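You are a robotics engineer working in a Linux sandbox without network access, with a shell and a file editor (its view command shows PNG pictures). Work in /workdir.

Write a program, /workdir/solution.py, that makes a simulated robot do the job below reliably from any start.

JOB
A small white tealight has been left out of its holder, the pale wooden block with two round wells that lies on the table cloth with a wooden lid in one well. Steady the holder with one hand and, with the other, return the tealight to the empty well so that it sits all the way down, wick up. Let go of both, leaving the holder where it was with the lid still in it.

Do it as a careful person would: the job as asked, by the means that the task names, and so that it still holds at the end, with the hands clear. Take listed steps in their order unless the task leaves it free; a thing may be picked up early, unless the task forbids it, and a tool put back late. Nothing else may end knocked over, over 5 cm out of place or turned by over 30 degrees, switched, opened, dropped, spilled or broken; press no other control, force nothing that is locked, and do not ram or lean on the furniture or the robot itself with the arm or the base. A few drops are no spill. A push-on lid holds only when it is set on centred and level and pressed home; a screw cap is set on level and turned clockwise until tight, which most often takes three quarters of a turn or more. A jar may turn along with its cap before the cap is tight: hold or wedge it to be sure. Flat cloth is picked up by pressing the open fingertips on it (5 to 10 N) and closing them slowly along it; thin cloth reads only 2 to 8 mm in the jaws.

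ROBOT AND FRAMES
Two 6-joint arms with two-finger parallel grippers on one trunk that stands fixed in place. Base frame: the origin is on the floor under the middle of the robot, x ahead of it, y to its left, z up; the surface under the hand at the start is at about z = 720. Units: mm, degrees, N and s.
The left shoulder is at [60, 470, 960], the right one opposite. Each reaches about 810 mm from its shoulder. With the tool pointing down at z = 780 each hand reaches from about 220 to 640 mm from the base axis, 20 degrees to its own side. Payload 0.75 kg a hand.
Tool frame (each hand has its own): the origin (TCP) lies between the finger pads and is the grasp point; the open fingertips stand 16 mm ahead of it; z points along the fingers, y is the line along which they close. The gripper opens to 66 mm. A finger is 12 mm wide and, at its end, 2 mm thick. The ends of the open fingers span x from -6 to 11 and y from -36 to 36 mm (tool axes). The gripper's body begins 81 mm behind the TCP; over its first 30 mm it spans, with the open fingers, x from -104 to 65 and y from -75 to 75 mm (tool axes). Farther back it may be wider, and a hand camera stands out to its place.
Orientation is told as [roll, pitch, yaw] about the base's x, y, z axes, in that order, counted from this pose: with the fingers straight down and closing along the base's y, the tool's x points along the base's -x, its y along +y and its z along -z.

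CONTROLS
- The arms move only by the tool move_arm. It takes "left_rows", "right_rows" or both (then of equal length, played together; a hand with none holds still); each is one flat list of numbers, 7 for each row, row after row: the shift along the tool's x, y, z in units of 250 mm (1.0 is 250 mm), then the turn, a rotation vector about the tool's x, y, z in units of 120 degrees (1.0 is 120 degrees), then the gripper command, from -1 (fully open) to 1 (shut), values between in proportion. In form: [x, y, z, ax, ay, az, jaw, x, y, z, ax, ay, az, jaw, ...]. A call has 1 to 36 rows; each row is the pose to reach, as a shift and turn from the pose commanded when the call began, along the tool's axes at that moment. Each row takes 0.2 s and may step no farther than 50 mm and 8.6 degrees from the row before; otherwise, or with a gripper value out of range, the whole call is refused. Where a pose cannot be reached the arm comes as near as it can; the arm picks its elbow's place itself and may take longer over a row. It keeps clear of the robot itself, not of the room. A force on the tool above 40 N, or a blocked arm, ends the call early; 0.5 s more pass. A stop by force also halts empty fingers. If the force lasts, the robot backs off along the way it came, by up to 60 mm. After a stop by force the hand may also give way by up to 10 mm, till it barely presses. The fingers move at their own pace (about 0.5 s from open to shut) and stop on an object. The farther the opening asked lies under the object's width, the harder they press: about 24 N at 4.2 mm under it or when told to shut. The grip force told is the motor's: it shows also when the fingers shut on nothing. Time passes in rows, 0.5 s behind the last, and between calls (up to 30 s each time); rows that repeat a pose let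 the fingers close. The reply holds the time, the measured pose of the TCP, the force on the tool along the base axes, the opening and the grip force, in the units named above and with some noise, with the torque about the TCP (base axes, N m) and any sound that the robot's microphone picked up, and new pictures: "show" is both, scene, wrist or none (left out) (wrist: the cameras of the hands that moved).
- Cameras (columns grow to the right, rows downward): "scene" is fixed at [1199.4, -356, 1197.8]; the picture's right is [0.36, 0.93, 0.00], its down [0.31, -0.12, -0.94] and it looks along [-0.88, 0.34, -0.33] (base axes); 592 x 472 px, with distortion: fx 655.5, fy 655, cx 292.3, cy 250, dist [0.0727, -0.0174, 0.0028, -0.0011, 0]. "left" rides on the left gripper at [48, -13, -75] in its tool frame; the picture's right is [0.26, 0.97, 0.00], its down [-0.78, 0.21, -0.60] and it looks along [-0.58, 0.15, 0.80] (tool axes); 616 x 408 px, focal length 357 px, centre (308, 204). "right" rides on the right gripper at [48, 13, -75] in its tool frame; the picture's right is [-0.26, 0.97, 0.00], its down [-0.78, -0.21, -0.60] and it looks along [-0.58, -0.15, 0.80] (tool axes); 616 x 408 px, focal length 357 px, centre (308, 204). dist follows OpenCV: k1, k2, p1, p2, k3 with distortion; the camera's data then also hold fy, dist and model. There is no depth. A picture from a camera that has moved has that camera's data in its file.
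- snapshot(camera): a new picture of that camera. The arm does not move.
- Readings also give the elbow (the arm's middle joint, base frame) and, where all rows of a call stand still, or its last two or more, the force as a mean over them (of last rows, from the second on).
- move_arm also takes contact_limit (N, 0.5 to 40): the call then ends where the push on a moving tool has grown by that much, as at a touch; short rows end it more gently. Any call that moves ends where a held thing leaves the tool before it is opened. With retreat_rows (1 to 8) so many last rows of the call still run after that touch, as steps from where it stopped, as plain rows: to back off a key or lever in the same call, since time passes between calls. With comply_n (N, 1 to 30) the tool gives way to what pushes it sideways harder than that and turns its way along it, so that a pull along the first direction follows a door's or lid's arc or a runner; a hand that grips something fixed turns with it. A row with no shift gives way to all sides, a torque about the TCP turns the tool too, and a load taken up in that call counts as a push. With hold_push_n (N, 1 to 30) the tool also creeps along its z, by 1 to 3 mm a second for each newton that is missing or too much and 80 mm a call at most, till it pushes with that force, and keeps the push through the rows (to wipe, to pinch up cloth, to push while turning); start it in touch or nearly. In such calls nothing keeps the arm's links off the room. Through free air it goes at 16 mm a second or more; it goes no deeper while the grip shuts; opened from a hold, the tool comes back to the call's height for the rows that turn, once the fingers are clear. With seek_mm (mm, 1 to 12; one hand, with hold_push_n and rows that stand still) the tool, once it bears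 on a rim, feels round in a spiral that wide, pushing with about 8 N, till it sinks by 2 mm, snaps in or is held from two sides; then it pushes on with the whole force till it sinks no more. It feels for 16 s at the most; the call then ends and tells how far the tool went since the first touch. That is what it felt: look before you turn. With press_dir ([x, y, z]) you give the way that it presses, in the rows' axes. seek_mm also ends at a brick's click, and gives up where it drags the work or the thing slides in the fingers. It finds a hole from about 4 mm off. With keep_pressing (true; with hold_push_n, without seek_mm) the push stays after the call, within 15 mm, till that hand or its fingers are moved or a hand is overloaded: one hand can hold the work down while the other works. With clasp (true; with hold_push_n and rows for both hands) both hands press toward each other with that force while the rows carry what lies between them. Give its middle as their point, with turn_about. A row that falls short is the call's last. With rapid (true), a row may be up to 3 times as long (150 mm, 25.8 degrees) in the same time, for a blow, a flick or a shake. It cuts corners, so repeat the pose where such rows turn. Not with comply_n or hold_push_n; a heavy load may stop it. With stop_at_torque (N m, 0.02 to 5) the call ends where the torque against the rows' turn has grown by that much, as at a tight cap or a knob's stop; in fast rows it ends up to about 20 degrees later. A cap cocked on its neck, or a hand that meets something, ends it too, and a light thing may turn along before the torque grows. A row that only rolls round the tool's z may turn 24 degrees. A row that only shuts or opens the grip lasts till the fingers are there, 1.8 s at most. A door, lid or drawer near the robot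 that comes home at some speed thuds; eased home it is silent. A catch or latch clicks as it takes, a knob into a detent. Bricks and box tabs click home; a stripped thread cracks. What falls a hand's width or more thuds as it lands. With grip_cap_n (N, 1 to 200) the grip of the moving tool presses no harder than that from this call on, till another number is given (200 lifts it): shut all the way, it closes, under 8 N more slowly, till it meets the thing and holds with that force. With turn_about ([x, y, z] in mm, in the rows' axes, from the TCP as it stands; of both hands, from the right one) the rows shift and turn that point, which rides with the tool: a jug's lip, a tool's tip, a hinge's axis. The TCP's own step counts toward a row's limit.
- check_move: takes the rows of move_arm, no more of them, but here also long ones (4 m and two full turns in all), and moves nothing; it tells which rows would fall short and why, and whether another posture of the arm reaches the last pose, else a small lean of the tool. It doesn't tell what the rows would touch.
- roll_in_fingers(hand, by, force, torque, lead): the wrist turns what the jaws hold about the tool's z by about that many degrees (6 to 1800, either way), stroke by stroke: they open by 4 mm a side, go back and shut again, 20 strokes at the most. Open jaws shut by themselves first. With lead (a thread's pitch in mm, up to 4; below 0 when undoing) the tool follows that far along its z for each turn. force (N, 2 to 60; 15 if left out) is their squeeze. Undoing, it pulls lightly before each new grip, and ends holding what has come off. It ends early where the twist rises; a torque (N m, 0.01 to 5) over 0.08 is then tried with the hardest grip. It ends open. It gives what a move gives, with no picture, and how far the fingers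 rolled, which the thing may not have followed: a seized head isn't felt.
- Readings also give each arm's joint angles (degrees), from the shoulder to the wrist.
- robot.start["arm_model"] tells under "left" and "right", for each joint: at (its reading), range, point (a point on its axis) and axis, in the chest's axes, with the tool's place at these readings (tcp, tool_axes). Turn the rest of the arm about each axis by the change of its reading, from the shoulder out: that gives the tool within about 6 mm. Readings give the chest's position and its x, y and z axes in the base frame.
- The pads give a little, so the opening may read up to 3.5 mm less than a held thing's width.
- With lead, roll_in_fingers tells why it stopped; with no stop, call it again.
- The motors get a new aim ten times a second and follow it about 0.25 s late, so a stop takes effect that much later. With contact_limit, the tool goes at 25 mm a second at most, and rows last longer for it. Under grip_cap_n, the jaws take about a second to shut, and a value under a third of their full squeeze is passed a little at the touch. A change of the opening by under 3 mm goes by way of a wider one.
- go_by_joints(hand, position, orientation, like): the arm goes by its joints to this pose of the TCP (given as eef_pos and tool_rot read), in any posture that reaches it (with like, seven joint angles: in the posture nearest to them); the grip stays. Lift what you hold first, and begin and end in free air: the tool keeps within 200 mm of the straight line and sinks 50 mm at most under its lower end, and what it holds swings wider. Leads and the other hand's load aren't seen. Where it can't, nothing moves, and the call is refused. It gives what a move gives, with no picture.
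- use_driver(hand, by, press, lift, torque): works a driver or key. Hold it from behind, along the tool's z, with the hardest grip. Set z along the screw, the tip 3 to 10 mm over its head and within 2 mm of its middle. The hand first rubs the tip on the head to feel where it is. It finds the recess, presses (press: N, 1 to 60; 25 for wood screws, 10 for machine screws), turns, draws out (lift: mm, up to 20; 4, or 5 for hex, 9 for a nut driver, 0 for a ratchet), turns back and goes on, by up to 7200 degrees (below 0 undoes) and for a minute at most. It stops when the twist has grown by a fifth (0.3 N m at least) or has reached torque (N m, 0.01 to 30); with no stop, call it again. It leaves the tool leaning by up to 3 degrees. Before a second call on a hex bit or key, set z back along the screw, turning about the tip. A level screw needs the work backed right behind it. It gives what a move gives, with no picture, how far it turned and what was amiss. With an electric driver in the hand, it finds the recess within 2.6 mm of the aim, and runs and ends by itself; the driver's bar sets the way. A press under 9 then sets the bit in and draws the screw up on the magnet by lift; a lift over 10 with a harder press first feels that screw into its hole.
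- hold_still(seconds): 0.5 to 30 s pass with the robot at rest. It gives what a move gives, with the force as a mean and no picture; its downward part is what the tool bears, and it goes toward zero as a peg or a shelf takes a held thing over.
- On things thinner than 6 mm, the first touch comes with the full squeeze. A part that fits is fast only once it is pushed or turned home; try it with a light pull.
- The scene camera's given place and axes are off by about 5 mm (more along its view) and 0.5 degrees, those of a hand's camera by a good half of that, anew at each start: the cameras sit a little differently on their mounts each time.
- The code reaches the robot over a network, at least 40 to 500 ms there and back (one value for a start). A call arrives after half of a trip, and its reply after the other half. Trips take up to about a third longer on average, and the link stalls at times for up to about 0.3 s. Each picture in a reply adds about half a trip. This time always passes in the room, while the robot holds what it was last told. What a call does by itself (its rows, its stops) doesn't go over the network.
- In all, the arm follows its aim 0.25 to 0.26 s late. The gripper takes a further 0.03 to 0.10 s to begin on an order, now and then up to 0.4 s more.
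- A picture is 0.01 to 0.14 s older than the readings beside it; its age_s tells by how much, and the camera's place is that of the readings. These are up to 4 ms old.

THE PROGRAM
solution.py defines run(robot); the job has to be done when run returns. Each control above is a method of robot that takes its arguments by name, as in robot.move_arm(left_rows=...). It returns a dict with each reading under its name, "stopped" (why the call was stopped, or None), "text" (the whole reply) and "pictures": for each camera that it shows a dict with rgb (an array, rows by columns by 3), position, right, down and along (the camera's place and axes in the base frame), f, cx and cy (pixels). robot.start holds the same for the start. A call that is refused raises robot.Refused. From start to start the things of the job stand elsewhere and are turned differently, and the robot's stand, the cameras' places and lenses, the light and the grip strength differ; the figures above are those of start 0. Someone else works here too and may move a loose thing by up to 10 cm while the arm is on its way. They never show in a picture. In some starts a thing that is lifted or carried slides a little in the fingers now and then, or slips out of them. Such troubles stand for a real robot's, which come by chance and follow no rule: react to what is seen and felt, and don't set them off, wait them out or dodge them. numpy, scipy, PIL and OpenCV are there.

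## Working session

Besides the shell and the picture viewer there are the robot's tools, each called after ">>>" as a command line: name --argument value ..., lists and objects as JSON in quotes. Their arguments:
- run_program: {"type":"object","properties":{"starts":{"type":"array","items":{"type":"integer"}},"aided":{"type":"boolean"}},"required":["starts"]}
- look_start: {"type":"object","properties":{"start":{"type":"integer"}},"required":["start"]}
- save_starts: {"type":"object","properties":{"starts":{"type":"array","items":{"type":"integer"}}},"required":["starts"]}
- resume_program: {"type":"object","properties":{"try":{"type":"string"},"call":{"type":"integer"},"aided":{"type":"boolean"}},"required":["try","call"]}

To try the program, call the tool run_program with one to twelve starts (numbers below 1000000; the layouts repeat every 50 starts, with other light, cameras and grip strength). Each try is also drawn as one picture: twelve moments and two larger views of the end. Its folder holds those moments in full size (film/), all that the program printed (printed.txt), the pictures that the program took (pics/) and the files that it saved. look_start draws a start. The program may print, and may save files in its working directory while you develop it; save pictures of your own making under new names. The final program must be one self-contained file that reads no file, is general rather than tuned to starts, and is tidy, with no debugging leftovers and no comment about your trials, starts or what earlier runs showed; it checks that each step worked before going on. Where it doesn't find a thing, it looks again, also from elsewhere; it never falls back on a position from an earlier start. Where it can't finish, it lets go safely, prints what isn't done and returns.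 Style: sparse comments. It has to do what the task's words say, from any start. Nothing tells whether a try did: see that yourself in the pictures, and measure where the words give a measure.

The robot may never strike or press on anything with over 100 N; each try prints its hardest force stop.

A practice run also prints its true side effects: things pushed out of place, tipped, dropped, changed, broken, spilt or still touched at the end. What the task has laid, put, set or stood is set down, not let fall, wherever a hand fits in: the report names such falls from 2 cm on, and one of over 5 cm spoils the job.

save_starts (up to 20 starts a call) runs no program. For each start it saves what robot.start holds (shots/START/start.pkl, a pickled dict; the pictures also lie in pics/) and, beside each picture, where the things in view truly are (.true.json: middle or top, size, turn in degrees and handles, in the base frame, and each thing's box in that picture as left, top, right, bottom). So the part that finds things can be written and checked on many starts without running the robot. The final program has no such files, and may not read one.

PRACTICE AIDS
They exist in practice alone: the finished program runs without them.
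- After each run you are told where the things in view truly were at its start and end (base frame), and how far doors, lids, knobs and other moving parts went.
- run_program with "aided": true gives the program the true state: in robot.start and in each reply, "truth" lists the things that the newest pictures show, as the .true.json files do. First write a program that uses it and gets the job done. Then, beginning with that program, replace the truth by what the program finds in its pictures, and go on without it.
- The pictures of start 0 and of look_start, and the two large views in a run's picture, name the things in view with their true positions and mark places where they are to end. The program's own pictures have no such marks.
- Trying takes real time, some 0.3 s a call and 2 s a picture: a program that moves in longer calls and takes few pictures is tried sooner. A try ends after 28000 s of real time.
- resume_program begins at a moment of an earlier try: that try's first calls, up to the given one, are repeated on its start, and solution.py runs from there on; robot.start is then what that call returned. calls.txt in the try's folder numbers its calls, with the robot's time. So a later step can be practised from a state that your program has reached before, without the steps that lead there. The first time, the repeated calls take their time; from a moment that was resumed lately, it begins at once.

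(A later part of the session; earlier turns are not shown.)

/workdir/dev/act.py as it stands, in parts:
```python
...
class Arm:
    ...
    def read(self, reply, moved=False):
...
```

>>> run_program --starts '[200,201,202,204,205,206,207,208,210,211]' --aided true

```text
start 200: the program ran to its end; ended at 278 s after 98 calls; force stops 0; side effects: none; picture: runs/039_start200/film.png
truly, at the start (base frame, mm): wooden holder block middle [420.0, -50.0, 736.0], turned -90.0 degrees; tealight middle [337.0, 59.0, 728.0], turned -14.0 degrees; block top [420.0, -29.0, 735.0], turned -90.0 degrees; round wooden lid middle [420.0, -72.0, 740.0], turned -90.0 degrees; felt waxing block middle [600.0, 180.0, 735.0], turned -98.0 degrees; beeswax block middle [650.0, -230.0, 732.0], turned -78.0 degrees; sanding block middle [670.0, -100.0, 735.0], turned -15.0 degrees; foil wrapping sheet middle [410.0, -450.0, 721.0], its own corners [[338.0, -355.0, 721.0], [324.0, -534.0, 720.0], [484.0, -545.0, 720.0], [495.0, -367.0, 721.0]], 100% lying open
truly, at the end (base frame, mm): wooden holder block middle [422.0, -50.0, 736.0], turned -90.0 degrees; tealight middle [422.0, -29.0, 743.0], turned 81.0 degrees; block top [422.0, -29.0, 735.0], turned -90.0 degrees; round wooden lid middle [422.0, -72.0, 740.0], turned -90.0 degrees; beeswax block middle [650.0, -230.0, 732.0], turned -78.0 degrees; sanding block middle [670.0, -100.0, 735.0], turned -15.0 degrees; foil wrapping sheet middle [410.0, -450.0, 721.0], its own corners [[338.0, -355.0, 721.0], [324.0, -534.0, 720.0], [484.0, -545.0, 720.0], [495.0, -367.0, 721.0]], 100% lying open
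SPOT [476.7 -41.8 739.7] (np.float64(20.02799805157391), 30, np.float64(30.20878032967475), np.float64(-3.763999025786955), np.float64(19.701890587924492))
SECOND at 22
The tealight sits in its well.

start 201: the program ran to its end; ended at 160 s after 70 calls; force stops 0; side effects: none; picture: runs/039_start201/film.png
truly, at the start (base frame, mm): wooden holder block middle [420.0, -100.0, 736.0], turned -90.0 degrees; tealight middle [373.0, 40.0, 728.0], turned -68.0 degrees; block top [420.0, -79.0, 735.0], turned -90.0 degrees; round wooden lid middle [420.0, -122.0, 740.0], turned -90.0 degrees; felt waxing block middle [600.0, 130.0, 735.0], turned -98.0 degrees; sanding block middle [670.0, -150.0, 735.0], turned -15.0 degrees
truly, at the end (base frame, mm): wooden holder block middle [422.0, -100.0, 736.0], turned -88.0 degrees; tealight middle [421.0, -78.0, 743.0], turned -64.0 degrees; block top [422.0, -79.0, 735.0], turned -88.0 degrees; round wooden lid middle [423.0, -122.0, 740.0], turned -89.0 degrees
SPOT [ 374.2 -119.9  736.6] (np.float64(0.3333333333333333), 20, np.float64(31.784501467577257), np.float64(6.9772442028518675), np.float64(78.87796633641172))
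SECOND at 22
The tealight sits in its well.

start 202: the program ran to its end; ended at 156 s after 70 calls; force stops 0; side effects: none; picture: runs/039_start202/film.png
truly, at the start (base frame, mm): wooden holder block middle [420.0, -50.0, 736.0], turned -90.0 degrees; tealight middle [508.0, 2.0, 728.0], turned -151.0 degrees; block top [420.0, -29.0, 735.0], turned -90.0 degrees; round wooden lid middle [420.0, -72.0, 740.0], turned -90.0 degrees; felt waxing block middle [600.0, 180.0, 735.0], turned -98.0 degrees; beeswax block middle [650.0, -230.0, 732.0], turned -78.0 degrees; sanding block middle [670.0, -100.0, 735.0], turned -15.0 degrees; foil wrapping sheet middle [410.0, -450.0, 721.0], its own corners [[338.0, -355.0, 721.0], [324.0, -534.0, 720.0], [484.0, -545.0, 720.0], [495.0, -367.0, 721.0]], 100% lying open
truly, at the end (base frame, mm): wooden holder block middle [419.0, -50.0, 736.0], turned -91.0 degrees; tealight middle [420.0, -29.0, 743.0], turned 124.0 degrees; block top [419.0, -29.0, 735.0], turned -91.0 degrees; round wooden lid middle [418.0, -72.0, 740.0], turned -91.0 degrees; felt waxing block middle [600.0, 180.0, 735.0], turned -98.0 degrees; beeswax block middle [650.0, -230.0, 732.0], turned -78.0 degrees; sanding block middle [670.0, -100.0, 735.0], turned -15.0 degrees; foil wrapping sheet middle [410.0, -450.0, 721.0], its own corners [[338.0, -355.0, 721.0], [324.0, -534.0, 720.0], [484.0, -545.0, 720.0], [495.0, -367.0, 721.0]], 100% lying open
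truly, parts that move: inspection lamp switch slides from 0 (shut) to 2 (open) mm: -0 at the start, -0 to -0 on the way, -0 at the end
prep the tealight is no longer where it was
SPOT [484.4 -22.6 741.2] (np.float64(0.6666666666666666), -40, np.float64(44.71642048484505), np.float64(8.894139558912276), np.float64(80.08217085792909))
SECOND at 28
The tealight sits in its well.

start 204: the program ran to its end; ended at 149 s after 59 calls; force stops 0; side effects: none; picture: runs/039_start204/film.png
truly, at the start (base frame, mm): wooden holder block middle [420.0, -50.0, 736.0], turned -90.0 degrees; tealight middle [435.0, 163.0, 728.0], turned -22.0 degrees; block top [420.0, -29.0, 735.0], turned -90.0 degrees; round wooden lid middle [420.0, -72.0, 740.0], turned -90.0 degrees; felt waxing block middle [600.0, 180.0, 735.0], turned -98.0 degrees; beeswax block middle [650.0, -230.0, 732.0], turned -78.0 degrees; foil wrapping sheet middle [410.0, -450.0, 721.0], its own corners [[338.0, -355.0, 721.0], [324.0, -534.0, 720.0], [484.0, -545.0, 720.0], [495.0, -367.0, 721.0]], 100% lying open; sanding block middle [670.0, -100.0, 735.0], turned -15.0 degrees
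truly, at the end (base frame, mm): wooden holder block middle [414.0, -52.0, 736.0], turned -92.0 degrees; tealight middle [415.0, -31.0, 743.0], turned -7.0 degrees; block top [415.0, -31.0, 735.0], turned -92.0 degrees; round wooden lid middle [414.0, -73.0, 740.0], turned -91.0 degrees; beeswax block middle [650.0, -230.0, 732.0], turned -78.0 degrees; foil wrapping sheet middle [410.0, -450.0, 721.0], its own corners [[338.0, -355.0, 721.0], [324.0, -534.0, 720.0], [484.0, -545.0, 720.0], [495.0, -367.0, 721.0]], 100% lying open; sanding block middle [670.0, -100.0, 735.0], turned -15.0 degrees
SPOT [470.6 -40.2 736.1] (np.float64(12.4785701483224), 40, np.float64(29.81739995285147), np.float64(0.09404825917213344), np.float64(25.000684927664476))
SECOND at 22
The tealight sits in its well.

start 205: the program ran to its end; ended at 131 s after 59 calls; force stops 0; side effects: none; picture: runs/039_start205/film.png
truly, at the start (base frame, mm): wooden holder block middle [420.0, 0.0, 736.0], turned -90.0 degrees; tealight middle [389.0, 155.0, 728.0], turned 31.0 degrees; block top [420.0, 21.0, 735.0], turned -90.0 degrees; round wooden lid middle [420.0, -22.0, 740.0], turned -90.0 degrees; felt waxing block middle [600.0, 230.0, 735.0], turned -98.0 degrees; sanding block middle [670.0, -50.0, 735.0], turned -15.0 degrees; beeswax block middle [650.0, -180.0, 732.0], turned -78.0 degrees; foil wrapping sheet middle [410.0, -400.0, 721.0], its own corners [[338.0, -305.0, 721.0], [324.0, -484.0, 720.0], [484.0, -495.0, 720.0], [495.0, -317.0, 721.0]], 100% lying open
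truly, at the end (base frame, mm): wooden holder block middle [423.0, 0.0, 736.0], turned -89.0 degrees; tealight middle [423.0, 22.0, 743.0], turned 36.0 degrees; block top [422.0, 22.0, 735.0], turned -89.0 degrees; felt waxing block middle [600.0, 230.0, 735.0], turned -98.0 degrees; round wooden lid middle [424.0, -21.0, 740.0], turned -89.0 degrees; foil wrapping sheet middle [410.0, -400.0, 721.0], its own corners [[338.0, -305.0, 721.0], [324.0, -484.0, 720.0], [484.0, -495.0, 720.0], [495.0, -317.0, 721.0]], 100% lying open; beeswax block middle [650.0, -180.0, 732.0], turned -78.0 degrees; sanding block middle [670.0, -50.0, 735.0], turned -15.0 degrees
SPOT [419.7  74.7 734.5] (np.float64(0.0), 0, np.float64(30.27552597266039), np.float64(6.359320621954444), np.float64(100.63396976940128))
SECOND at 22
The tealight sits in its well.

start 206: the program ran to its end; ended at 274 s after 108 calls; force stops 0; side effects: none; picture: runs/039_start206/film.png
truly, at the start (base frame, mm): wooden holder block middle [420.0, -50.0, 736.0], turned -90.0 degrees; tealight middle [499.0, 2.0, 728.0], turned -60.0 degrees; block top [420.0, -29.0, 735.0], turned -90.0 degrees; round wooden lid middle [420.0, -72.0, 740.0], turned -90.0 degrees; beeswax block middle [650.0, -230.0, 732.0], turned -78.0 degrees; sanding block middle [670.0, -100.0, 735.0], turned -15.0 degrees; foil wrapping sheet middle [410.0, -450.0, 721.0], its own corners [[338.0, -355.0, 721.0], [324.0, -534.0, 720.0], [484.0, -545.0, 720.0], [495.0, -367.0, 721.0]], 100% lying open; felt waxing block middle [600.0, 180.0, 735.0], turned -98.0 degrees
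truly, at the end (base frame, mm): wooden holder block middle [421.0, -53.0, 736.0], turned -92.0 degrees; tealight middle [422.0, -31.0, 743.0], turned 67.0 degrees; block top [422.0, -31.0, 735.0], turned -92.0 degrees; round wooden lid middle [420.0, -74.0, 740.0], turned -92.0 degrees; beeswax block middle [650.0, -230.0, 732.0], turned -78.0 degrees; felt waxing block middle [600.0, 180.0, 735.0], turned -98.0 degrees; sanding block middle [670.0, -100.0, 735.0], turned -15.0 degrees; foil wrapping sheet middle [410.0, -450.0, 721.0], its own corners [[338.0, -355.0, 721.0], [324.0, -534.0, 720.0], [484.0, -545.0, 720.0], [495.0, -367.0, 721.0]], 100% lying open
prep the tealight is no longer where it was
SPOT [478.9 -77.9 741.2] (np.float64(21.868313215499665), 10, np.float64(30.022878563526998), np.float64(-4.8508232744164985), np.float64(16.396721095711705))
SECOND at 45
The tealight sits in its well.

start 207: the program ran to its end; ended at 211 s after 89 calls; force stops 0; side effects: none; picture: runs/039_start207/film.png
truly, at the start (base frame, mm): wooden holder block middle [420.0, -100.0, 736.0], turned -90.0 degrees; tealight middle [453.0, 96.0, 728.0], turned -22.0 degrees; block top [420.0, -79.0, 735.0], turned -90.0 degrees; round wooden lid middle [420.0, -122.0, 740.0], turned -90.0 degrees; beeswax block middle [650.0, -280.0, 732.0], turned -78.0 degrees; sanding block middle [670.0, -150.0, 735.0], turned -15.0 degrees; felt waxing block middle [600.0, 130.0, 735.0], turned -98.0 degrees; foil wrapping sheet middle [410.0, -500.0, 721.0], its own corners [[338.0, -405.0, 721.0], [324.0, -584.0, 720.0], [484.0, -595.0, 720.0], [495.0, -417.0, 721.0]], 100% lying open
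truly, at the end (base frame, mm): wooden holder block middle [419.0, -99.0, 736.0], turned -89.0 degrees; tealight middle [420.0, -78.0, 743.0], turned -29.0 degrees; block top [419.0, -77.0, 735.0], turned -89.0 degrees; round wooden lid middle [420.0, -120.0, 740.0], turned -88.0 degrees; beeswax block middle [650.0, -280.0, 732.0], turned -78.0 degrees; sanding block middle [670.0, -150.0, 735.0], turned -15.0 degrees; foil wrapping sheet middle [410.0, -500.0, 721.0], its own corners [[338.0, -405.0, 721.0], [324.0, -584.0, 720.0], [484.0, -595.0, 720.0], [495.0, -417.0, 721.0]], 100% lying open; felt waxing block middle [600.0, 130.0, 735.0], turned -98.0 degrees
SPOT [ 368.9 -159.8  737. ] (np.float64(1.1666666666666667), 10, np.float64(38.08366930596904), np.float64(6.899529555729355), np.float64(44.96458484841194))
SECOND at 22
Looking again: the tealight is no longer where it was
Looking again: the tealight is not where it was seen
The tealight sits in its well.

start 208: the program ran to its end; ended at 235 s after 91 calls; force stops 0; side effects: none; picture: runs/039_start208/film.png
truly, at the start (base frame, mm): wooden holder block middle [420.0, -100.0, 736.0], turned -90.0 degrees; tealight middle [357.0, 25.0, 728.0], turned 154.0 degrees; block top [420.0, -79.0, 735.0], turned -90.0 degrees; round wooden lid middle [420.0, -122.0, 740.0], turned -90.0 degrees; beeswax block middle [650.0, -280.0, 732.0], turned -78.0 degrees; sanding block middle [670.0, -150.0, 735.0], turned -15.0 degrees; felt waxing block middle [600.0, 130.0, 735.0], turned -98.0 degrees; foil wrapping sheet middle [410.0, -500.0, 721.0], its own corners [[338.0, -405.0, 721.0], [324.0, -584.0, 720.0], [484.0, -595.0, 720.0], [495.0, -417.0, 721.0]], 100% lying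 open
truly, at the end (base frame, mm): wooden holder block middle [416.0, -102.0, 736.0], turned -89.0 degrees; tealight middle [415.0, -80.0, 743.0], turned -118.0 degrees; block top [415.0, -80.0, 735.0], turned -89.0 degrees; round wooden lid middle [416.0, -123.0, 740.0], turned -89.0 degrees; beeswax block middle [650.0, -280.0, 732.0], turned -78.0 degrees; sanding block middle [670.0, -150.0, 735.0], turned -15.0 degrees; foil wrapping sheet middle [410.0, -500.0, 721.0], its own corners [[338.0, -405.0, 721.0], [324.0, -584.0, 720.0], [484.0, -595.0, 720.0], [495.0, -417.0, 721.0]], 100% lying open
prep the tealight is no longer where it was
SPOT [477.  -94.4 735.1] (np.float64(31.00264488763747), 10, np.float64(37.459104512499096), np.float64(-8.9179891104854), np.float64(13.161585638182963))
SECOND at 29
The tealight sits in its well.

start 210: the program ran to its end; ended at 126 s after 57 calls; force stops 0; side effects: none; picture: runs/039_start210/film.png
truly, at the start (base frame, mm): wooden holder block middle [420.0, -100.0, 736.0], turned -90.0 degrees; tealight middle [459.0, 26.0, 728.0], turned 91.0 degrees; block top [420.0, -79.0, 735.0], turned -90.0 degrees; round wooden lid middle [420.0, -122.0, 740.0], turned -90.0 degrees; beeswax block middle [650.0, -280.0, 732.0], turned -78.0 degrees; sanding block middle [670.0, -150.0, 735.0], turned -15.0 degrees; foil wrapping sheet middle [410.0, -500.0, 721.0], its own corners [[338.0, -405.0, 721.0], [324.0, -584.0, 720.0], [484.0, -595.0, 720.0], [495.0, -417.0, 721.0]], 100% lying open
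truly, at the end (base frame, mm): wooden holder block middle [420.0, -100.0, 736.0], turned -90.0 degrees; tealight middle [420.0, -78.0, 743.0], turned 79.0 degrees; block top [420.0, -78.0, 735.0], turned -90.0 degrees; round wooden lid middle [420.0, -121.0, 740.0], turned -90.0 degrees; beeswax block middle [650.0, -280.0, 732.0], turned -78.0 degrees; sanding block middle [670.0, -150.0, 735.0], turned -15.0 degrees; foil wrapping sheet middle [410.0, -500.0, 721.0], its own corners [[338.0, -405.0, 721.0], [324.0, -584.0, 720.0], [484.0, -595.0, 720.0], [495.0, -417.0, 721.0]], 100% lying open
SPOT [378.8 -38.7 736.8] (np.float64(0.0), 0, np.float64(32.322953778166884), np.float64(24.597145343155788), np.float64(117.2800303829965))
SECOND at 22
The tealight sits in its well.

start 211: the program ran to its end; ended at 232 s after 89 calls; force stops 0; side effects: none; picture: runs/039_start211/film.png
truly, at the start (base frame, mm): wooden holder block middle [420.0, -100.0, 736.0], turned -90.0 degrees; tealight middle [325.0, 106.0, 728.0], turned -156.0 degrees; block top [420.0, -79.0, 735.0], turned -90.0 degrees; round wooden lid middle [420.0, -122.0, 740.0], turned -90.0 degrees; felt waxing block middle [600.0, 130.0, 735.0], turned -98.0 degrees; sanding block middle [670.0, -150.0, 735.0], turned -15.0 degrees; beeswax block middle [650.0, -280.0, 732.0], turned -78.0 degrees
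truly, at the end (base frame, mm): wooden holder block middle [424.0, -99.0, 736.0], turned -88.0 degrees; tealight middle [424.0, -77.0, 743.0], turned -160.0 degrees; block top [423.0, -77.0, 735.0], turned -88.0 degrees; round wooden lid middle [426.0, -120.0, 740.0], turned -88.0 degrees; felt waxing block middle [600.0, 130.0, 735.0], turned -98.0 degrees; sanding block middle [670.0, -150.0, 735.0], turned -15.0 degrees; beeswax block middle [650.0, -280.0, 732.0], turned -78.0 degrees
truly, parts that move: inspection lamp switch slides from 0 (shut) to 2 (open) mm: -0 at the start, -0 to -0 on the way, -0 at the end
SPOT [470.1 -33.2 735.4] (np.float64(0.6666666666666666), -40, np.float64(32.403340646223405), np.float64(9.427883100572323), np.float64(106.77173239557402))
SECOND at 22
Looking again: the tealight is no longer where it was
The tealight sits in its well.
```

```bash
cd /workdir && cat dev/see.py dev/act.py > solution.py && wc solution.py && awk 'length>120{print FILENAME": "FNR}' solution.py; python3 -c "import ast;ast.parse(open('solution.py').read())" && cat dev/see.py
```

```text
 1303  7733 60501 solution.py
"""Puts the tealight back into its holder's empty well while the other hand steadies the holder.

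Edge models of the holder, the tealight and the fingers are fitted to the pictures. Each hand is steered by what its
own camera shows, so that the errors of its readings cancel out. A holder that only one hand can reach is moved
within reach of both and put back afterwards. Units: mm, degrees and N.
"""
import copy
import itertools
from collections import namedtuple
from functools import partial

import cv2
import numpy as np
from scipy.ndimage import gaussian_filter1d
from scipy.spatial.transform import Rotation

TABLE_Z = 720.0
BLOCK = np.array([92.0, 45.0, 33.8])
BLOCK_ROUND = 1.0
WELL_R, WELL_X, WELL_DEPTH = 20.0, 22.0, 18.0
CUP_R, CUP_H, WAX_DROP, WICK_H = 19.0, 16.0, 2.0, 5.0
CLUTTER_HEIGHT = 32.0
EX, EY, UP = np.eye(3)
LIGHT, WARM, BLUE = 0, 1, 2
CELL = 1.5
SEARCH_X, SEARCH_Y = np.arange(140, 720, CELL), np.arange(-450, 450, CELL)

# A pose, the share of the visible edges that agree with it, and the share of the edges that are visible.
Fit = namedtuple('Fit', 'R t support seen', defaults=(0.0, 0.0))


def unit(v):
    return v / (np.linalg.norm(v, axis=-1, keepdims=True) + 1e-12)


def turn(rotvec_deg):
    return Rotation.from_rotvec(rotvec_deg, degrees=True).as_matrix()


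def turn_of(R):
    return Rotation.from_matrix(R).as_rotvec(degrees=True)


def angle_between(a, b):
    return np.degrees(np.arccos(np.clip(a @ b, -1, 1)))


def sample(image, uv):
    """Bilinear samples of a float image at points of any shape (..., 2)."""
    flat = uv.reshape(-1, 2).astype(np.float32)
    grid = np.resize(flat, (len(flat) // 1024 + 1, 1024, 2))
    out = cv2.remap(image, grid, None, cv2.INTER_LINEAR, borderMode=cv2.BORDER_REPLICATE)
    return out.reshape(-1)[:len(flat)].reshape(uv.shape[:-1])


class View:
    """A picture and its camera, with colours taken relative to the cloth."""

    def __init__(self, pic, mount=None):
        self.C = np.array(pic['position'], float)
        self.R = Rotation.from_matrix(np.array([pic['right'], pic['down'], pic['along']], float).T).as_matrix()
        if mount is not None:
            self.C, self.R = self.C + self.R @ mount[0], self.R @ mount[1]
        self.f = np.array([pic['f'], pic.get('fy') or pic['f']], float)
        self.c = np.array([pic['cx'], pic['cy']]) - 0.5
        self.dist = pic.get('dist')
        rgb = cv2.GaussianBlur(np.asarray(pic['rgb'], np.float32), (0, 0), 0.6)
        self.size = np.array(rgb.shape[1::-1])
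        rgb /= self.cloth_colour(rgb)
        self.light = rgb @ np.float32([0.3, 0.55, 0.15])
        self.warm = (rgb[..., 0] + rgb[..., 1]) / 2 - rgb[..., 2]
        self.red = rgb[..., 0] - rgb[..., 1]
        self.channels = [self.light, 1.5 * self.warm, np.ascontiguousarray(rgb[..., 2])]
        dark = (self.light < 0.36) & (cv2.blur(self.warm, (3, 3)) < 0.18 * self.light + 0.01)
        dark = cv2.morphologyEx(dark.astype(np.uint8), cv2.MORPH_OPEN, np.ones((7, 7), np.uint8))
        self.hidden = cv2.dilate(dark, np.ones((5, 5), np.uint8)).astype(np.float32)

    def cloth_colour(self, rgb):
        u, v = np.meshgrid(np.arange(2, self.size[0], 5), np.arange(2, self.size[1], 5))
        P = self.on_plane(np.stack([u, v], -1).astype(float), TABLE_Z)
        near = (abs(P[..., 0] - 480) < 230) & (abs(P[..., 1]) < 280)
        px = rgb[v, u][near] if near.sum() > 150 else rgb[v, u].reshape(-1, 3)
        return np.maximum(np.median(px[px[:, 2] >= np.percentile(px[:, 2], 65)], 0), 20)

    def depth(self, P):
        return (P - self.C) @ self.R[:, 2]

    def project(self, P):
        q = (P - self.C) @ self.R
        xy = q[..., :2] / np.maximum(q[..., 2:], 1.0)
        if self.dist is not None:
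            k1, k2, p1, p2, k3 = self.dist
            x, y = xy[..., 0], xy[..., 1]
            r2 = np.minimum(x * x + y * y, 1.5)
            xy = xy * (1 + r2 * (k1 + r2 * (k2 + r2 * k3)))[..., None] + np.stack(
                [2 * p1 * x * y + p2 * (r2 + 2 * x * x), p1 * (r2 + 2 * y * y) + 2 * p2 * x * y], -1)
        return xy * self.f + self.c

    def on_plane(self, uv, z):
        xy = (uv - self.c) / self.f
        if self.dist is not None:
            xy = xy / (1 + self.dist[0] * (xy ** 2).sum(-1, keepdims=True))
        ray = np.concatenate([xy, np.ones_like(xy[..., :1])], -1) @ self.R.T
        return self.C + ray * ((z - self.C[2]) / np.minimum(ray[..., 2:], -1e-3))

    def without(self, outline):
        """The same view with the convex hull of some points masked out."""
        other = copy.copy(self)
        other.hidden = self.hidden.copy()
        hull = cv2.convexHull(np.round(np.clip(self.project(outline), -2000, 2000)).astype(np.int32))
        cv2.fillConvexPoly(other.hidden, hull, 1)
        cv2.polylines(other.hidden, [hull], True, 1, 5)
        return other

    def sees(self, uv):
        inside = ((uv > 2) & (uv < self.size - 3)).all(-1)
        return inside & (sample(self.hidden, uv) < 0.5)


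def edge(points, along, outward, channel, sign, weight=1.0, pad=0.0):
    """Rows of a model's edge: point, tangent, outward way, channel, sign of the step, weight, rounding."""
    n = len(points)
    return np.c_[points, np.broadcast_to(along, (n, 3)), np.broadcast_to(outward, (n, 3)),
                 np.tile([channel, sign, weight, pad], (n, 1))]


def arc(centre, radius, angles, channel, sign, weight=1.0):
    out = np.c_[np.cos(angles), np.sin(angles), np.zeros(len(angles))]
    return edge(centre + radius * out, np.cross(UP, out), out, channel, sign, weight)


def holder_edges(eye):
    """Origin in the middle of the top face, x along the block."""
    angles = np.linspace(0, 2 * np.pi, 48, endpoint=False)
    parts = [arc(s * WELL_X * EX, WELL_R, angles, LIGHT, 1) for s in (-1, 1) if unit(eye)[2] > 0.15]
    middle, half = -UP * BLOCK[2] / 2, BLOCK / 2 - BLOCK_ROUND
    axes = np.eye(3)
    for k in range(3):
        i, j = (k + 1) % 3, (k + 2) % 3
        for si in (-1, 1):
            for sj in (-1, 1):
                rel = eye - middle
                if (si * rel[i] > half[i]) == (sj * rel[j] > half[j]):
                    continue
                at = middle + si * half[i] * axes[i] + sj * half[j] * axes[j]
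                steps = np.linspace(-1, 1, round(BLOCK[k] / 4))[:, None] * (half[k] - 2.5)
                weight = 0.4 if at[2] < -BLOCK[2] + 2 else 0.7
                parts.append(edge(at + steps * axes[k], axes[k], si * axes[i] + sj * axes[j],
                                  WARM, -1, weight, BLOCK_ROUND))
    return np.vstack(parts)


def place_edges(view, E, R, t):
    P = E[:, :3] @ R.T + t
    uv = view.project(P)
    along = view.project(P + 0.5 * E[:, 3:6] @ R.T) - uv
    out = view.project(P + 0.5 * E[:, 6:9] @ R.T) - uv
    normal = unit(np.c_[-along[:, 1], along[:, 0]])
    normal *= np.where((normal * out).sum(1) < 0, -1, 1)[:, None]
    pad = E[:, 12] * view.f[0] / np.maximum(view.depth(P), 1)
    return P, uv + pad[:, None] * normal, normal


def match_edges(view, E, uv, normal, reach):
    """Offset along each normal to the nearest strong step of the right sign, and its strength."""
    steps = np.arange(-reach - 2, reach + 2.01, 0.5)
    side = np.c_[-normal[:, 1], normal[:, 0]]
    grid = (uv[:, None, None] + steps[None, :, None, None] * normal[:, None, None]
            + np.array([-1.2, 0, 1.2])[None, None, :, None] * side[:, None, None])
    profile = np.choose(E[:, 9, None].astype(int), [sample(image, grid).mean(2) for image in view.channels])
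    slope = np.zeros_like(profile)
    slope[:, 2:-2] = (profile[:, 4:] + profile[:, 3:-1] - profile[:, 1:-3] - profile[:, :-4]) / 3
    slope = np.where(E[:, 10, None] == 0, gaussian_filter1d(abs(slope), 2.0, axis=1), slope * E[:, 10, None])
    slope[sample(view.hidden, grid[:, :, 1]) > 0.5] = 0
    peak = np.zeros_like(slope, bool)
    peak[:, 3:-3] = (slope[:, 3:-3] >= slope[:, 2:-4]) & (slope[:, 3:-3] > slope[:, 4:-2])
    merit = np.where(peak, np.sqrt(np.maximum(slope, 0)) * np.exp(-0.5 * (steps / (reach + 1)) ** 2), 0)
    best = np.clip(merit.argmax(1), 1, len(steps) - 2)
    rows = np.arange(len(best))
    a, b, c = slope[rows, best - 1], slope[rows, best], slope[rows, best + 1]
    offset = steps[best] + 0.5 * np.clip(0.5 * (a - c) / np.minimum(a - 2 * b + c, -1e-6), -1, 1)
    return offset, np.where(merit.max(1) > 0, b, 0)


def slide_edges(view, E, uv, normal, reach):
    """The shift in the picture at which the model's edges meet most steps."""
    blur = max(1.0, reach / 14)
    k = np.arange(-reach, reach + 0.1, blur)
    shifts = np.stack(np.meshgrid(k, k), -1).reshape(-1, 2)
    total = np.zeros(len(shifts))
    for channel, image in enumerate(view.channels):
        use = E[:, 9] == channel
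        if use.any():
            image = cv2.GaussianBlur(image, (0, 0), blur)
            at, n = uv[use] + shifts[:, None], normal[use] * blur
            step = (sample(image, at + n) - sample(image, at - n)) * view.sees(at)
            step = np.where(E[use, 10] == 0, abs(step) / 2, step * E[use, 10])
            total += np.tanh(step / 0.08) @ E[use, 11]
    return shifts[np.argmax(total - 0.1 * total.max() * (shifts ** 2).sum(1) / reach ** 2)]


def fit_model(view, model, R, t, stiff, slide=0, reaches=(6, 4, 3, 2, 2)):
    """Fits a pose to the picture's edges; stiff is the 6 x 6 weight that holds it to the guess."""
    R0, t0 = R, t
    if slide:
        E = model(R.T @ (view.C - t))
        P, uv, normal = place_edges(view, E, R, t)
        t = t + view.R[:, :2] @ (slide_edges(view, E, uv, normal, slide) / view.f) * view.depth(t)
    for reach in reaches:
        E = model(R.T @ (view.C - t))
        P, uv, normal = place_edges(view, E, R, t)
        visible = view.sees(uv)
        offset, strength = match_edges(view, E, uv, normal, reach)
        weight = E[:, 11] * visible * np.clip((strength - 0.006) / 0.025, 0, 1)
        J = np.stack([((view.project(P + 0.1 * a) - view.project(P)) * normal).sum(1) * 10 for a in np.eye(3)], 1)
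        J = np.c_[J, np.radians(np.cross(P - t, J))]
        drift = np.r_[t - t0, turn_of(R @ R0.T)]
        step = np.zeros(6)
        for scale in np.array([1.0, 0.6, 0.4, 0.3]) * reach:
            w = weight / (1 + ((offset - J @ step) / scale) ** 2) ** 2
            A = J.T @ (J * w[:, None]) + stiff
            step = np.linalg.solve(A, J.T @ (w * offset) - stiff @ drift)
        R, t = turn(step[3:]) @ R, t + step[:3]
    agree = (abs(offset - J @ step) < 1.0) * weight
    return Fit(R, t, agree.sum() / max((E[:, 11] * visible).sum(), 1), visible.mean())


def best_of(fits):
    return max(fits, key=lambda fit: fit.support)


def stiffness(shift, tilt, spin):
    shift = np.broadcast_to(shift, 3)
    return np.diag(1 / np.array([*shift, tilt, tilt, spin], float) ** 2)


def finger_edges(eye):
    """The outline of the open fingers' ends in the tool frame."""
    parts = []
    for s in (-1, 1):
        back, front = np.array([-0.95, 32.7 * s, 15.75]), np.array([8.4, 32.9 * s, 16.25])
        k = np.linspace(2, 38, 12)[:, None]
        way = np.array([-0.36, 0.1 * s, -1])
        parts.append(edge(back + k * way, way, -EX, LIGHT, 1))
        parts.append(edge(np.linspace(back, front, 10)[1:-1], EX, UP, LIGHT, 1, 1.5))
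        way = np.array([0.21, 0.4 * s, -1])
        parts.append(edge(front + [0, 1.55 * s, 0] + 0.9 * k * way, way, EX, LIGHT, 1))
    return np.vstack(parts)


def fit_mount(pic, p, R):
    """The hand camera's place and axes in the tool frame, from where it sees the open fingers."""
    view = View(pic)
    view.hidden[:] = 0
    view.channels[LIGHT] = np.log(view.light + 0.08) / 2
    fits = []
    for nearer in (0, -5, 5):
        t = p + nearer * view.R[:, 2]
        fits.append(fit_model(view, finger_edges, R, t, stiffness(4, 0.4, 0.4), slide=36, reaches=(8, 6, 4, 3, 2, 2)))
    fit = best_of(fits)
    back = R @ fit.R.T
    return view.R.T @ (p + back @ (view.C - fit.t) - view.C), view.R.T @ back @ view.R, fit.support


def cup_edges(eye):
    """Origin in the middle of the tealight's rim, z along the wick."""
    facing = np.arctan2(eye[1], eye[0])
    graze = np.arccos(min(CUP_R / max(np.hypot(*eye[:2]), 1e-6), 1))
    close = np.linalg.norm(eye) < 135
    near = facing + np.linspace(-1, 1, 26) * max(graze - 0.1, 0.05)
    far = facing + np.pi + np.linspace(-1, 1, 30) * (np.pi - graze - 0.15)
    back = facing + np.pi + np.linspace(-1, 1, 24) * (np.pi - graze - 0.55)
    parts = [arc(0, CUP_R, far, LIGHT, 0 if close else 1),
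             arc(-WAX_DROP * UP, CUP_R - 0.3, back, LIGHT, 0 if close else -1, 0.6 if close else 1)]
    if graze > 0.4:
        parts.append(arc(0, CUP_R - 0.3, near, LIGHT, 0) if close else arc(0, CUP_R, near, LIGHT, -1, 0.6))
        parts.append(arc(-CUP_H * UP, CUP_R, near, BLUE, 0 if close else -1, 0.7))
        for a in (facing - graze, facing + graze):
            out = np.array([np.cos(a), np.sin(a), 0])
            wall = CUP_R * out - np.linspace(5, CUP_H - 1.5, 5)[:, None] * UP
            parts.append(edge(wall, UP, out, BLUE, 0 if close else -1, 0.5))
    return np.vstack(parts)


def cup_outline(fit):
    ring = arc(0, CUP_R, np.linspace(0, 2 * np.pi, 32), LIGHT, 0)[:, :3]
    return np.vstack([ring, ring - CUP_H * UP]) @ fit.R.T + fit.t


def wick_contrast(view, fit):
    """How much darker than the wax the wick is, and how far from white the wax is."""
    g = np.mgrid[-14:14.1:1, -14:14.1:1].reshape(2, -1).T
    g = g[np.hypot(*g.T) < 14]
    wax = view.project(np.c_[g, np.full(len(g), -WAX_DROP)] @ fit.R.T + fit.t)
    wax = wax[view.sees(wax)]
    if len(wax) < 100:
        return 0.0, 1.0
    level = np.median(sample(view.light, wax))
    stem = view.project(fit.t + (np.linspace(1.5, WICK_H - 1, 4) - WAX_DROP)[:, None] * fit.R[:, 2])
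    scale = view.f[0] / view.depth(fit.t)
    shifts = np.mgrid[-2.5:2.6:0.25, -2.5:2.6:0.25].reshape(2, -1).T * scale
    at = stem + shifts[:, None]
    wick = np.where(view.sees(at), sample(view.light, at), level).mean(1).min()
    tint = np.hypot(np.median(sample(view.warm, wax)), np.median(sample(view.red, wax)))
    return 1 - wick / level, max(tint / level, 0.7 - level)


def top_view(view, image, z):
    x, y = np.meshgrid(SEARCH_X, SEARCH_Y, indexing='ij')
    P = np.stack([x, y, np.full_like(x, z)], -1)
    uv = view.project(P)
    return sample(image, uv), view.sees(uv) & (view.depth(P) > 40)


def map_at(image, points):
    return sample(image, (points[:, 1::-1] - [SEARCH_Y[0], SEARCH_X[0]]) / CELL)


def free_cloth(view):
    """A map of how far the bare cloth is seen to extend round each point."""
    detail = cv2.blur(abs(view.light - cv2.GaussianBlur(view.light, (0, 0), 3)), (3, 3))
    tint = cv2.blur(np.hypot(view.warm, view.red), (5, 5))
    bare, valid = top_view(view, np.float32((view.light > 0.55) & (tint < 0.13) & (detail < 0.05)), TABLE_Z)
    return CELL * cv2.distanceTransform(np.uint8(valid & (bare > 0.5)), cv2.DIST_L2, 5)


def ring_peaks(response, z, count):
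    peaks = np.argwhere((response == cv2.dilate(response, np.ones((13, 13), np.uint8))) & (response > 0))
    peaks = peaks[np.argsort(-response[tuple(peaks.T)])][:count]
    return [np.array([SEARCH_X[i], SEARCH_Y[j], z]) for i, j in peaks]


def ring_kernel(radius, width):
    x, y = np.meshgrid(*[np.arange(-18, 19) * CELL] * 2, indexing='ij')
    r = np.hypot(x, y) + 1e-6
    ring = np.exp(-0.5 * ((r - radius) / width) ** 2)
    return (ring / ring.sum()).astype(np.float32), (x / r).astype(np.float32), (y / r).astype(np.float32)


def loose(view):
    """How freely a thing on the table may seem to lie in this camera."""
    return stiffness((40, 40, 3), 0.7, 20) if view.dist is not None else stiffness((40, 40, 15), 4, 20)


def search_holder(view):
    z = TABLE_Z + BLOCK[2]
    light, valid = top_view(view, view.light, z)
    warm, _ = top_view(view, view.warm, z)
    gx, gy = np.gradient(cv2.GaussianBlur(light, (0, 0), 1))
    norm = valid * (warm > 0.06) / (np.hypot(gx, gy) + 0.02)
    ring, cx, cy = ring_kernel(WELL_R, 2.0)
    wells = cv2.filter2D(gx * norm, -1, ring * cx) + cv2.filter2D(gy * norm, -1, ring * cy)
    fits = []
    for well in ring_peaks(wells, z, 4):
        angles = np.radians(np.arange(0, 360, 5))
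        ways = np.c_[np.cos(angles), np.sin(angles), 0 * angles]
        k = np.argmax(map_at(wells, well + 2 * WELL_X * ways))
        fit = fit_model(view, holder_edges, turn(np.degrees(angles[k]) * UP), well + WELL_X * ways[k], loose(view),
                        reaches=(9, 7, 5, 4, 3, 2, 2))
        if fit.support > 0.65 and fit.support * fit.seen > 0.52:
            fits.append(fit)
    return max(fits, key=lambda fit: fit.support * fit.seen, default=None)


def follow_holder(view, guess):
    for lower in (0, 4, -4, 8, 12, 16):
        fit = fit_model(view, holder_edges, guess.R, guess.t - lower * UP, stiffness(5, 1, 1), slide=20)
        if fit.support > 0.45:
            return fit
    return None


def misplacement(holder, origin):
    shift, spin = np.linalg.norm((holder.t - origin.t)[:2]), angle_between(holder.R[:, 0], origin.R[:, 0])
    return f'it is {shift:.0f} mm and {spin:.0f} degrees off' if shift > 15 or spin > 12 else None


def empty_side(view, fit):
    """Positive where the well at +x is the empty one: its far wall stays dark all the way down."""
    eye = fit.R.T @ (view.C - fit.t)
    levels = []
    for s in (1, -1):
        g = np.mgrid[-17:17.1:1, -17:17.1:1].reshape(2, -1).T
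        g = g[np.hypot(*g.T) < 17]
        lid = np.c_[g + [s * WELL_X, 0], np.full(len(g), -8.0)]
        mouth = lid + (eye - lid) * (8 / (eye[2] + 8))
        uv = view.project(lid[np.hypot(mouth[:, 0] - s * WELL_X, mouth[:, 1]) < WELL_R - 2] @ fit.R.T + fit.t)
        uv = uv[view.sees(uv)] if len(uv) else uv
        if len(uv) < 40:
            return 0.0
        levels.append(np.mean(sample(view.light + 2 * view.red, uv)))
    return levels[1] - levels[0]


def cup_quality(view, fit):
    wick, tint = wick_contrast(view, fit)
    need = min(0.07 * view.f[0] / view.depth(fit.t), 0.2)
    return fit.support * min(wick / need, 1) * (tint < 0.13) * (fit.seen > 0.6)


def search_cup(view, ground=TABLE_Z):
    z = ground + CUP_H
    light, valid = top_view(view, view.light, z - 1)
    colour, _ = top_view(view, cv2.blur(np.hypot(view.warm, view.red), (3, 3)), z - 1)
    valid = cv2.erode((valid & (colour < 0.12) & (cv2.blur(light, (5, 5)) > 0.5)).astype(np.uint8), np.ones((3, 3)))
    detail = cv2.GaussianBlur(light, (0, 0), 0.6) - cv2.GaussianBlur(light, (0, 0), 1.6)
    detail = np.tanh((detail / 0.03) ** 2) * valid
    response = cv2.filter2D(detail, -1, ring_kernel(CUP_R - 0.5, 1.8)[0] - 0.7 * ring_kernel(12, 1.5)[0]
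                            + 0.15 * ring_kernel(0, 2.5)[0])
    best, quality = None, 0.5
    for t in ring_peaks(response, z, 6):
        scale = view.f[0] / view.depth(t)
        fit = fit_model(view, cup_edges, np.eye(3), t, loose(view), slide=max(5, 5 * scale), reaches=(5, 4, 3, 2, 2))
        if cup_quality(view, fit) > quality:
            best, quality = fit, cup_quality(view, fit)
    return best


def follow_cup(view, guess):
    fit = fit_model(view, cup_edges, guess.R, guess.t, stiffness(5, 1, 20), slide=20)
    return fit if cup_quality(view, fit) > 0.45 else search_cup(view, guess.t[2] - CUP_H)


def holder_distance(fit, points):
    """Distance of points from the block; below zero inside it."""
    beyond = abs((points - fit.t) @ fit.R + BLOCK[2] / 2 * UP) - BLOCK / 2
    return np.linalg.norm(np.maximum(beyond, 0), axis=-1) + np.minimum(beyond.max(-1), 0)


def obstacles_near(view, ground, holder):
    """The distance of points from the holder and from what else stands, seen by its colour, round a spot."""
    k = np.arange(-120.0, 121)
    grid = np.stack([*np.meshgrid(k, k), np.zeros((len(k), len(k)))], -1) @ ground.R.T + ground.t
    solid = holder_distance(holder, grid) > 15
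    for height in (6, 26):
        uv = view.project(grid + height * ground.R[:, 2])
        solid &= view.sees(uv) & (sample(view.warm, uv) > 0.25 * sample(view.light, uv))
    solid = cv2.morphologyEx(np.uint8(solid), cv2.MORPH_OPEN, np.ones((5, 5), np.uint8))
    outside, inside = (cv2.distanceTransform(mask, cv2.DIST_L2, 5) for mask in (1 - solid, solid))
    room = np.minimum(outside - inside, 100)

    def distance(points):
        local = (points - ground.t) @ ground.R
        others = np.maximum(sample(room, local[:, :2] - k[0]), local[:, 2] - CLUTTER_HEIGHT)
        return np.minimum(holder_distance(holder, points), others)

    return distance


def well_of(holder):
    return holder.t + WELL_X * holder.R[:, 0]


def sunk_cup_edges(eye):
    far = np.arctan2(eye[1], eye[0]) + np.pi + np.linspace(-2, 2, 40)
    return arc(0, CUP_R, far, BLUE, -1)


def is_bare(view, holder):
    """Whether the holder's top shows as wood all round the wells."""
    g = np.mgrid[-44:44.1:1, -20.5:20.6:1].reshape(2, -1).T
    g = g[np.hypot(abs(g[:, 0]) - WELL_X, g[:, 1]) > WELL_R + 1.2]
    uv = view.project(np.c_[g, np.zeros(len(g))] @ holder.R.T + holder.t)
    pale = sample(view.warm, uv) < 0.1 * sample(view.light, uv)
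    return (pale & view.sees(uv)).mean() < 0.015


def is_seated(view, holder, tolerance=2.5):
    """Whether a tealight stands wick up on the floor of the well."""
    up = holder.R[:, 2]
    seat = well_of(holder) - (WELL_DEPTH - CUP_H) * up
    fit = fit_model(view, sunk_cup_edges, holder.R, seat, stiffness((1, 1, 6), 2, 20), reaches=(10, 7, 5, 3, 2, 2))
    return bool(is_bare(view, holder) and cup_quality(view, fit) > 0.5 and (fit.t - seat) @ up < tolerance)


def tin_edges(eye):
    """The tealight's outline in any pose and against any ground; origin in its middle."""
    facing = np.arctan2(eye[1], eye[0])
    graze = np.arccos(min(CUP_R / max(np.hypot(*eye[:2]), 1e-6), 1))
    angles = np.linspace(-np.pi, np.pi, 48, endpoint=False)
    parts = []
    for s in (-1, 1):
        shown = angles if s * eye[2] > CUP_H / 2 else angles[abs(angles) < graze]
        parts.append(arc(s * CUP_H / 2 * UP, CUP_R, facing + shown, BLUE, 0))
        out = np.array([np.cos(facing + s * graze), np.sin(facing + s * graze), 0])
        if graze > 0.4:
            parts.append(edge(CUP_R * out + np.linspace(-6, 6, 6)[:, None] * UP, UP, out, BLUE, 0))
    return np.vstack(parts)


def search_cocked(view, holder):
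    """A tealight that is caught aslant in the well's mouth; origin in its middle."""
    up = holder.R[:, 2]
    blue = cv2.GaussianBlur(view.channels[BLUE], (0, 0), 2)
    guesses = []
    for tilt, way, height in itertools.product(range(10, 71, 10), np.radians(range(0, 360, 15)), (2.5, -2)):
        R, t = holder.R @ turn(tilt * np.array([np.cos(way), np.sin(way), 0])), well_of(holder) + height * up

        def model(eye, R=R, t=t):
            E = tin_edges(eye)
            return E[(E[:, :3] @ R.T + t - holder.t) @ up > 0.5]

        _, uv, normal = place_edges(view, model(R.T @ (view.C - t)), R, t)
        step = abs(sample(blue, uv + 2.5 * normal) - sample(blue, uv - 2.5 * normal))
        guesses.append(((np.tanh(step / 0.1) * view.sees(uv)).sum() / (len(uv) + 20), model, R, t))
    guesses.sort(key=lambda guess: -guess[0])
    fit = best_of(fit_model(view, *guess[1:], stiffness(1.5, 6, 6), reaches=(7, 5, 3, 2, 2)) for guess in guesses[:10])
    return fit if fit.support > 0.45 else None
```

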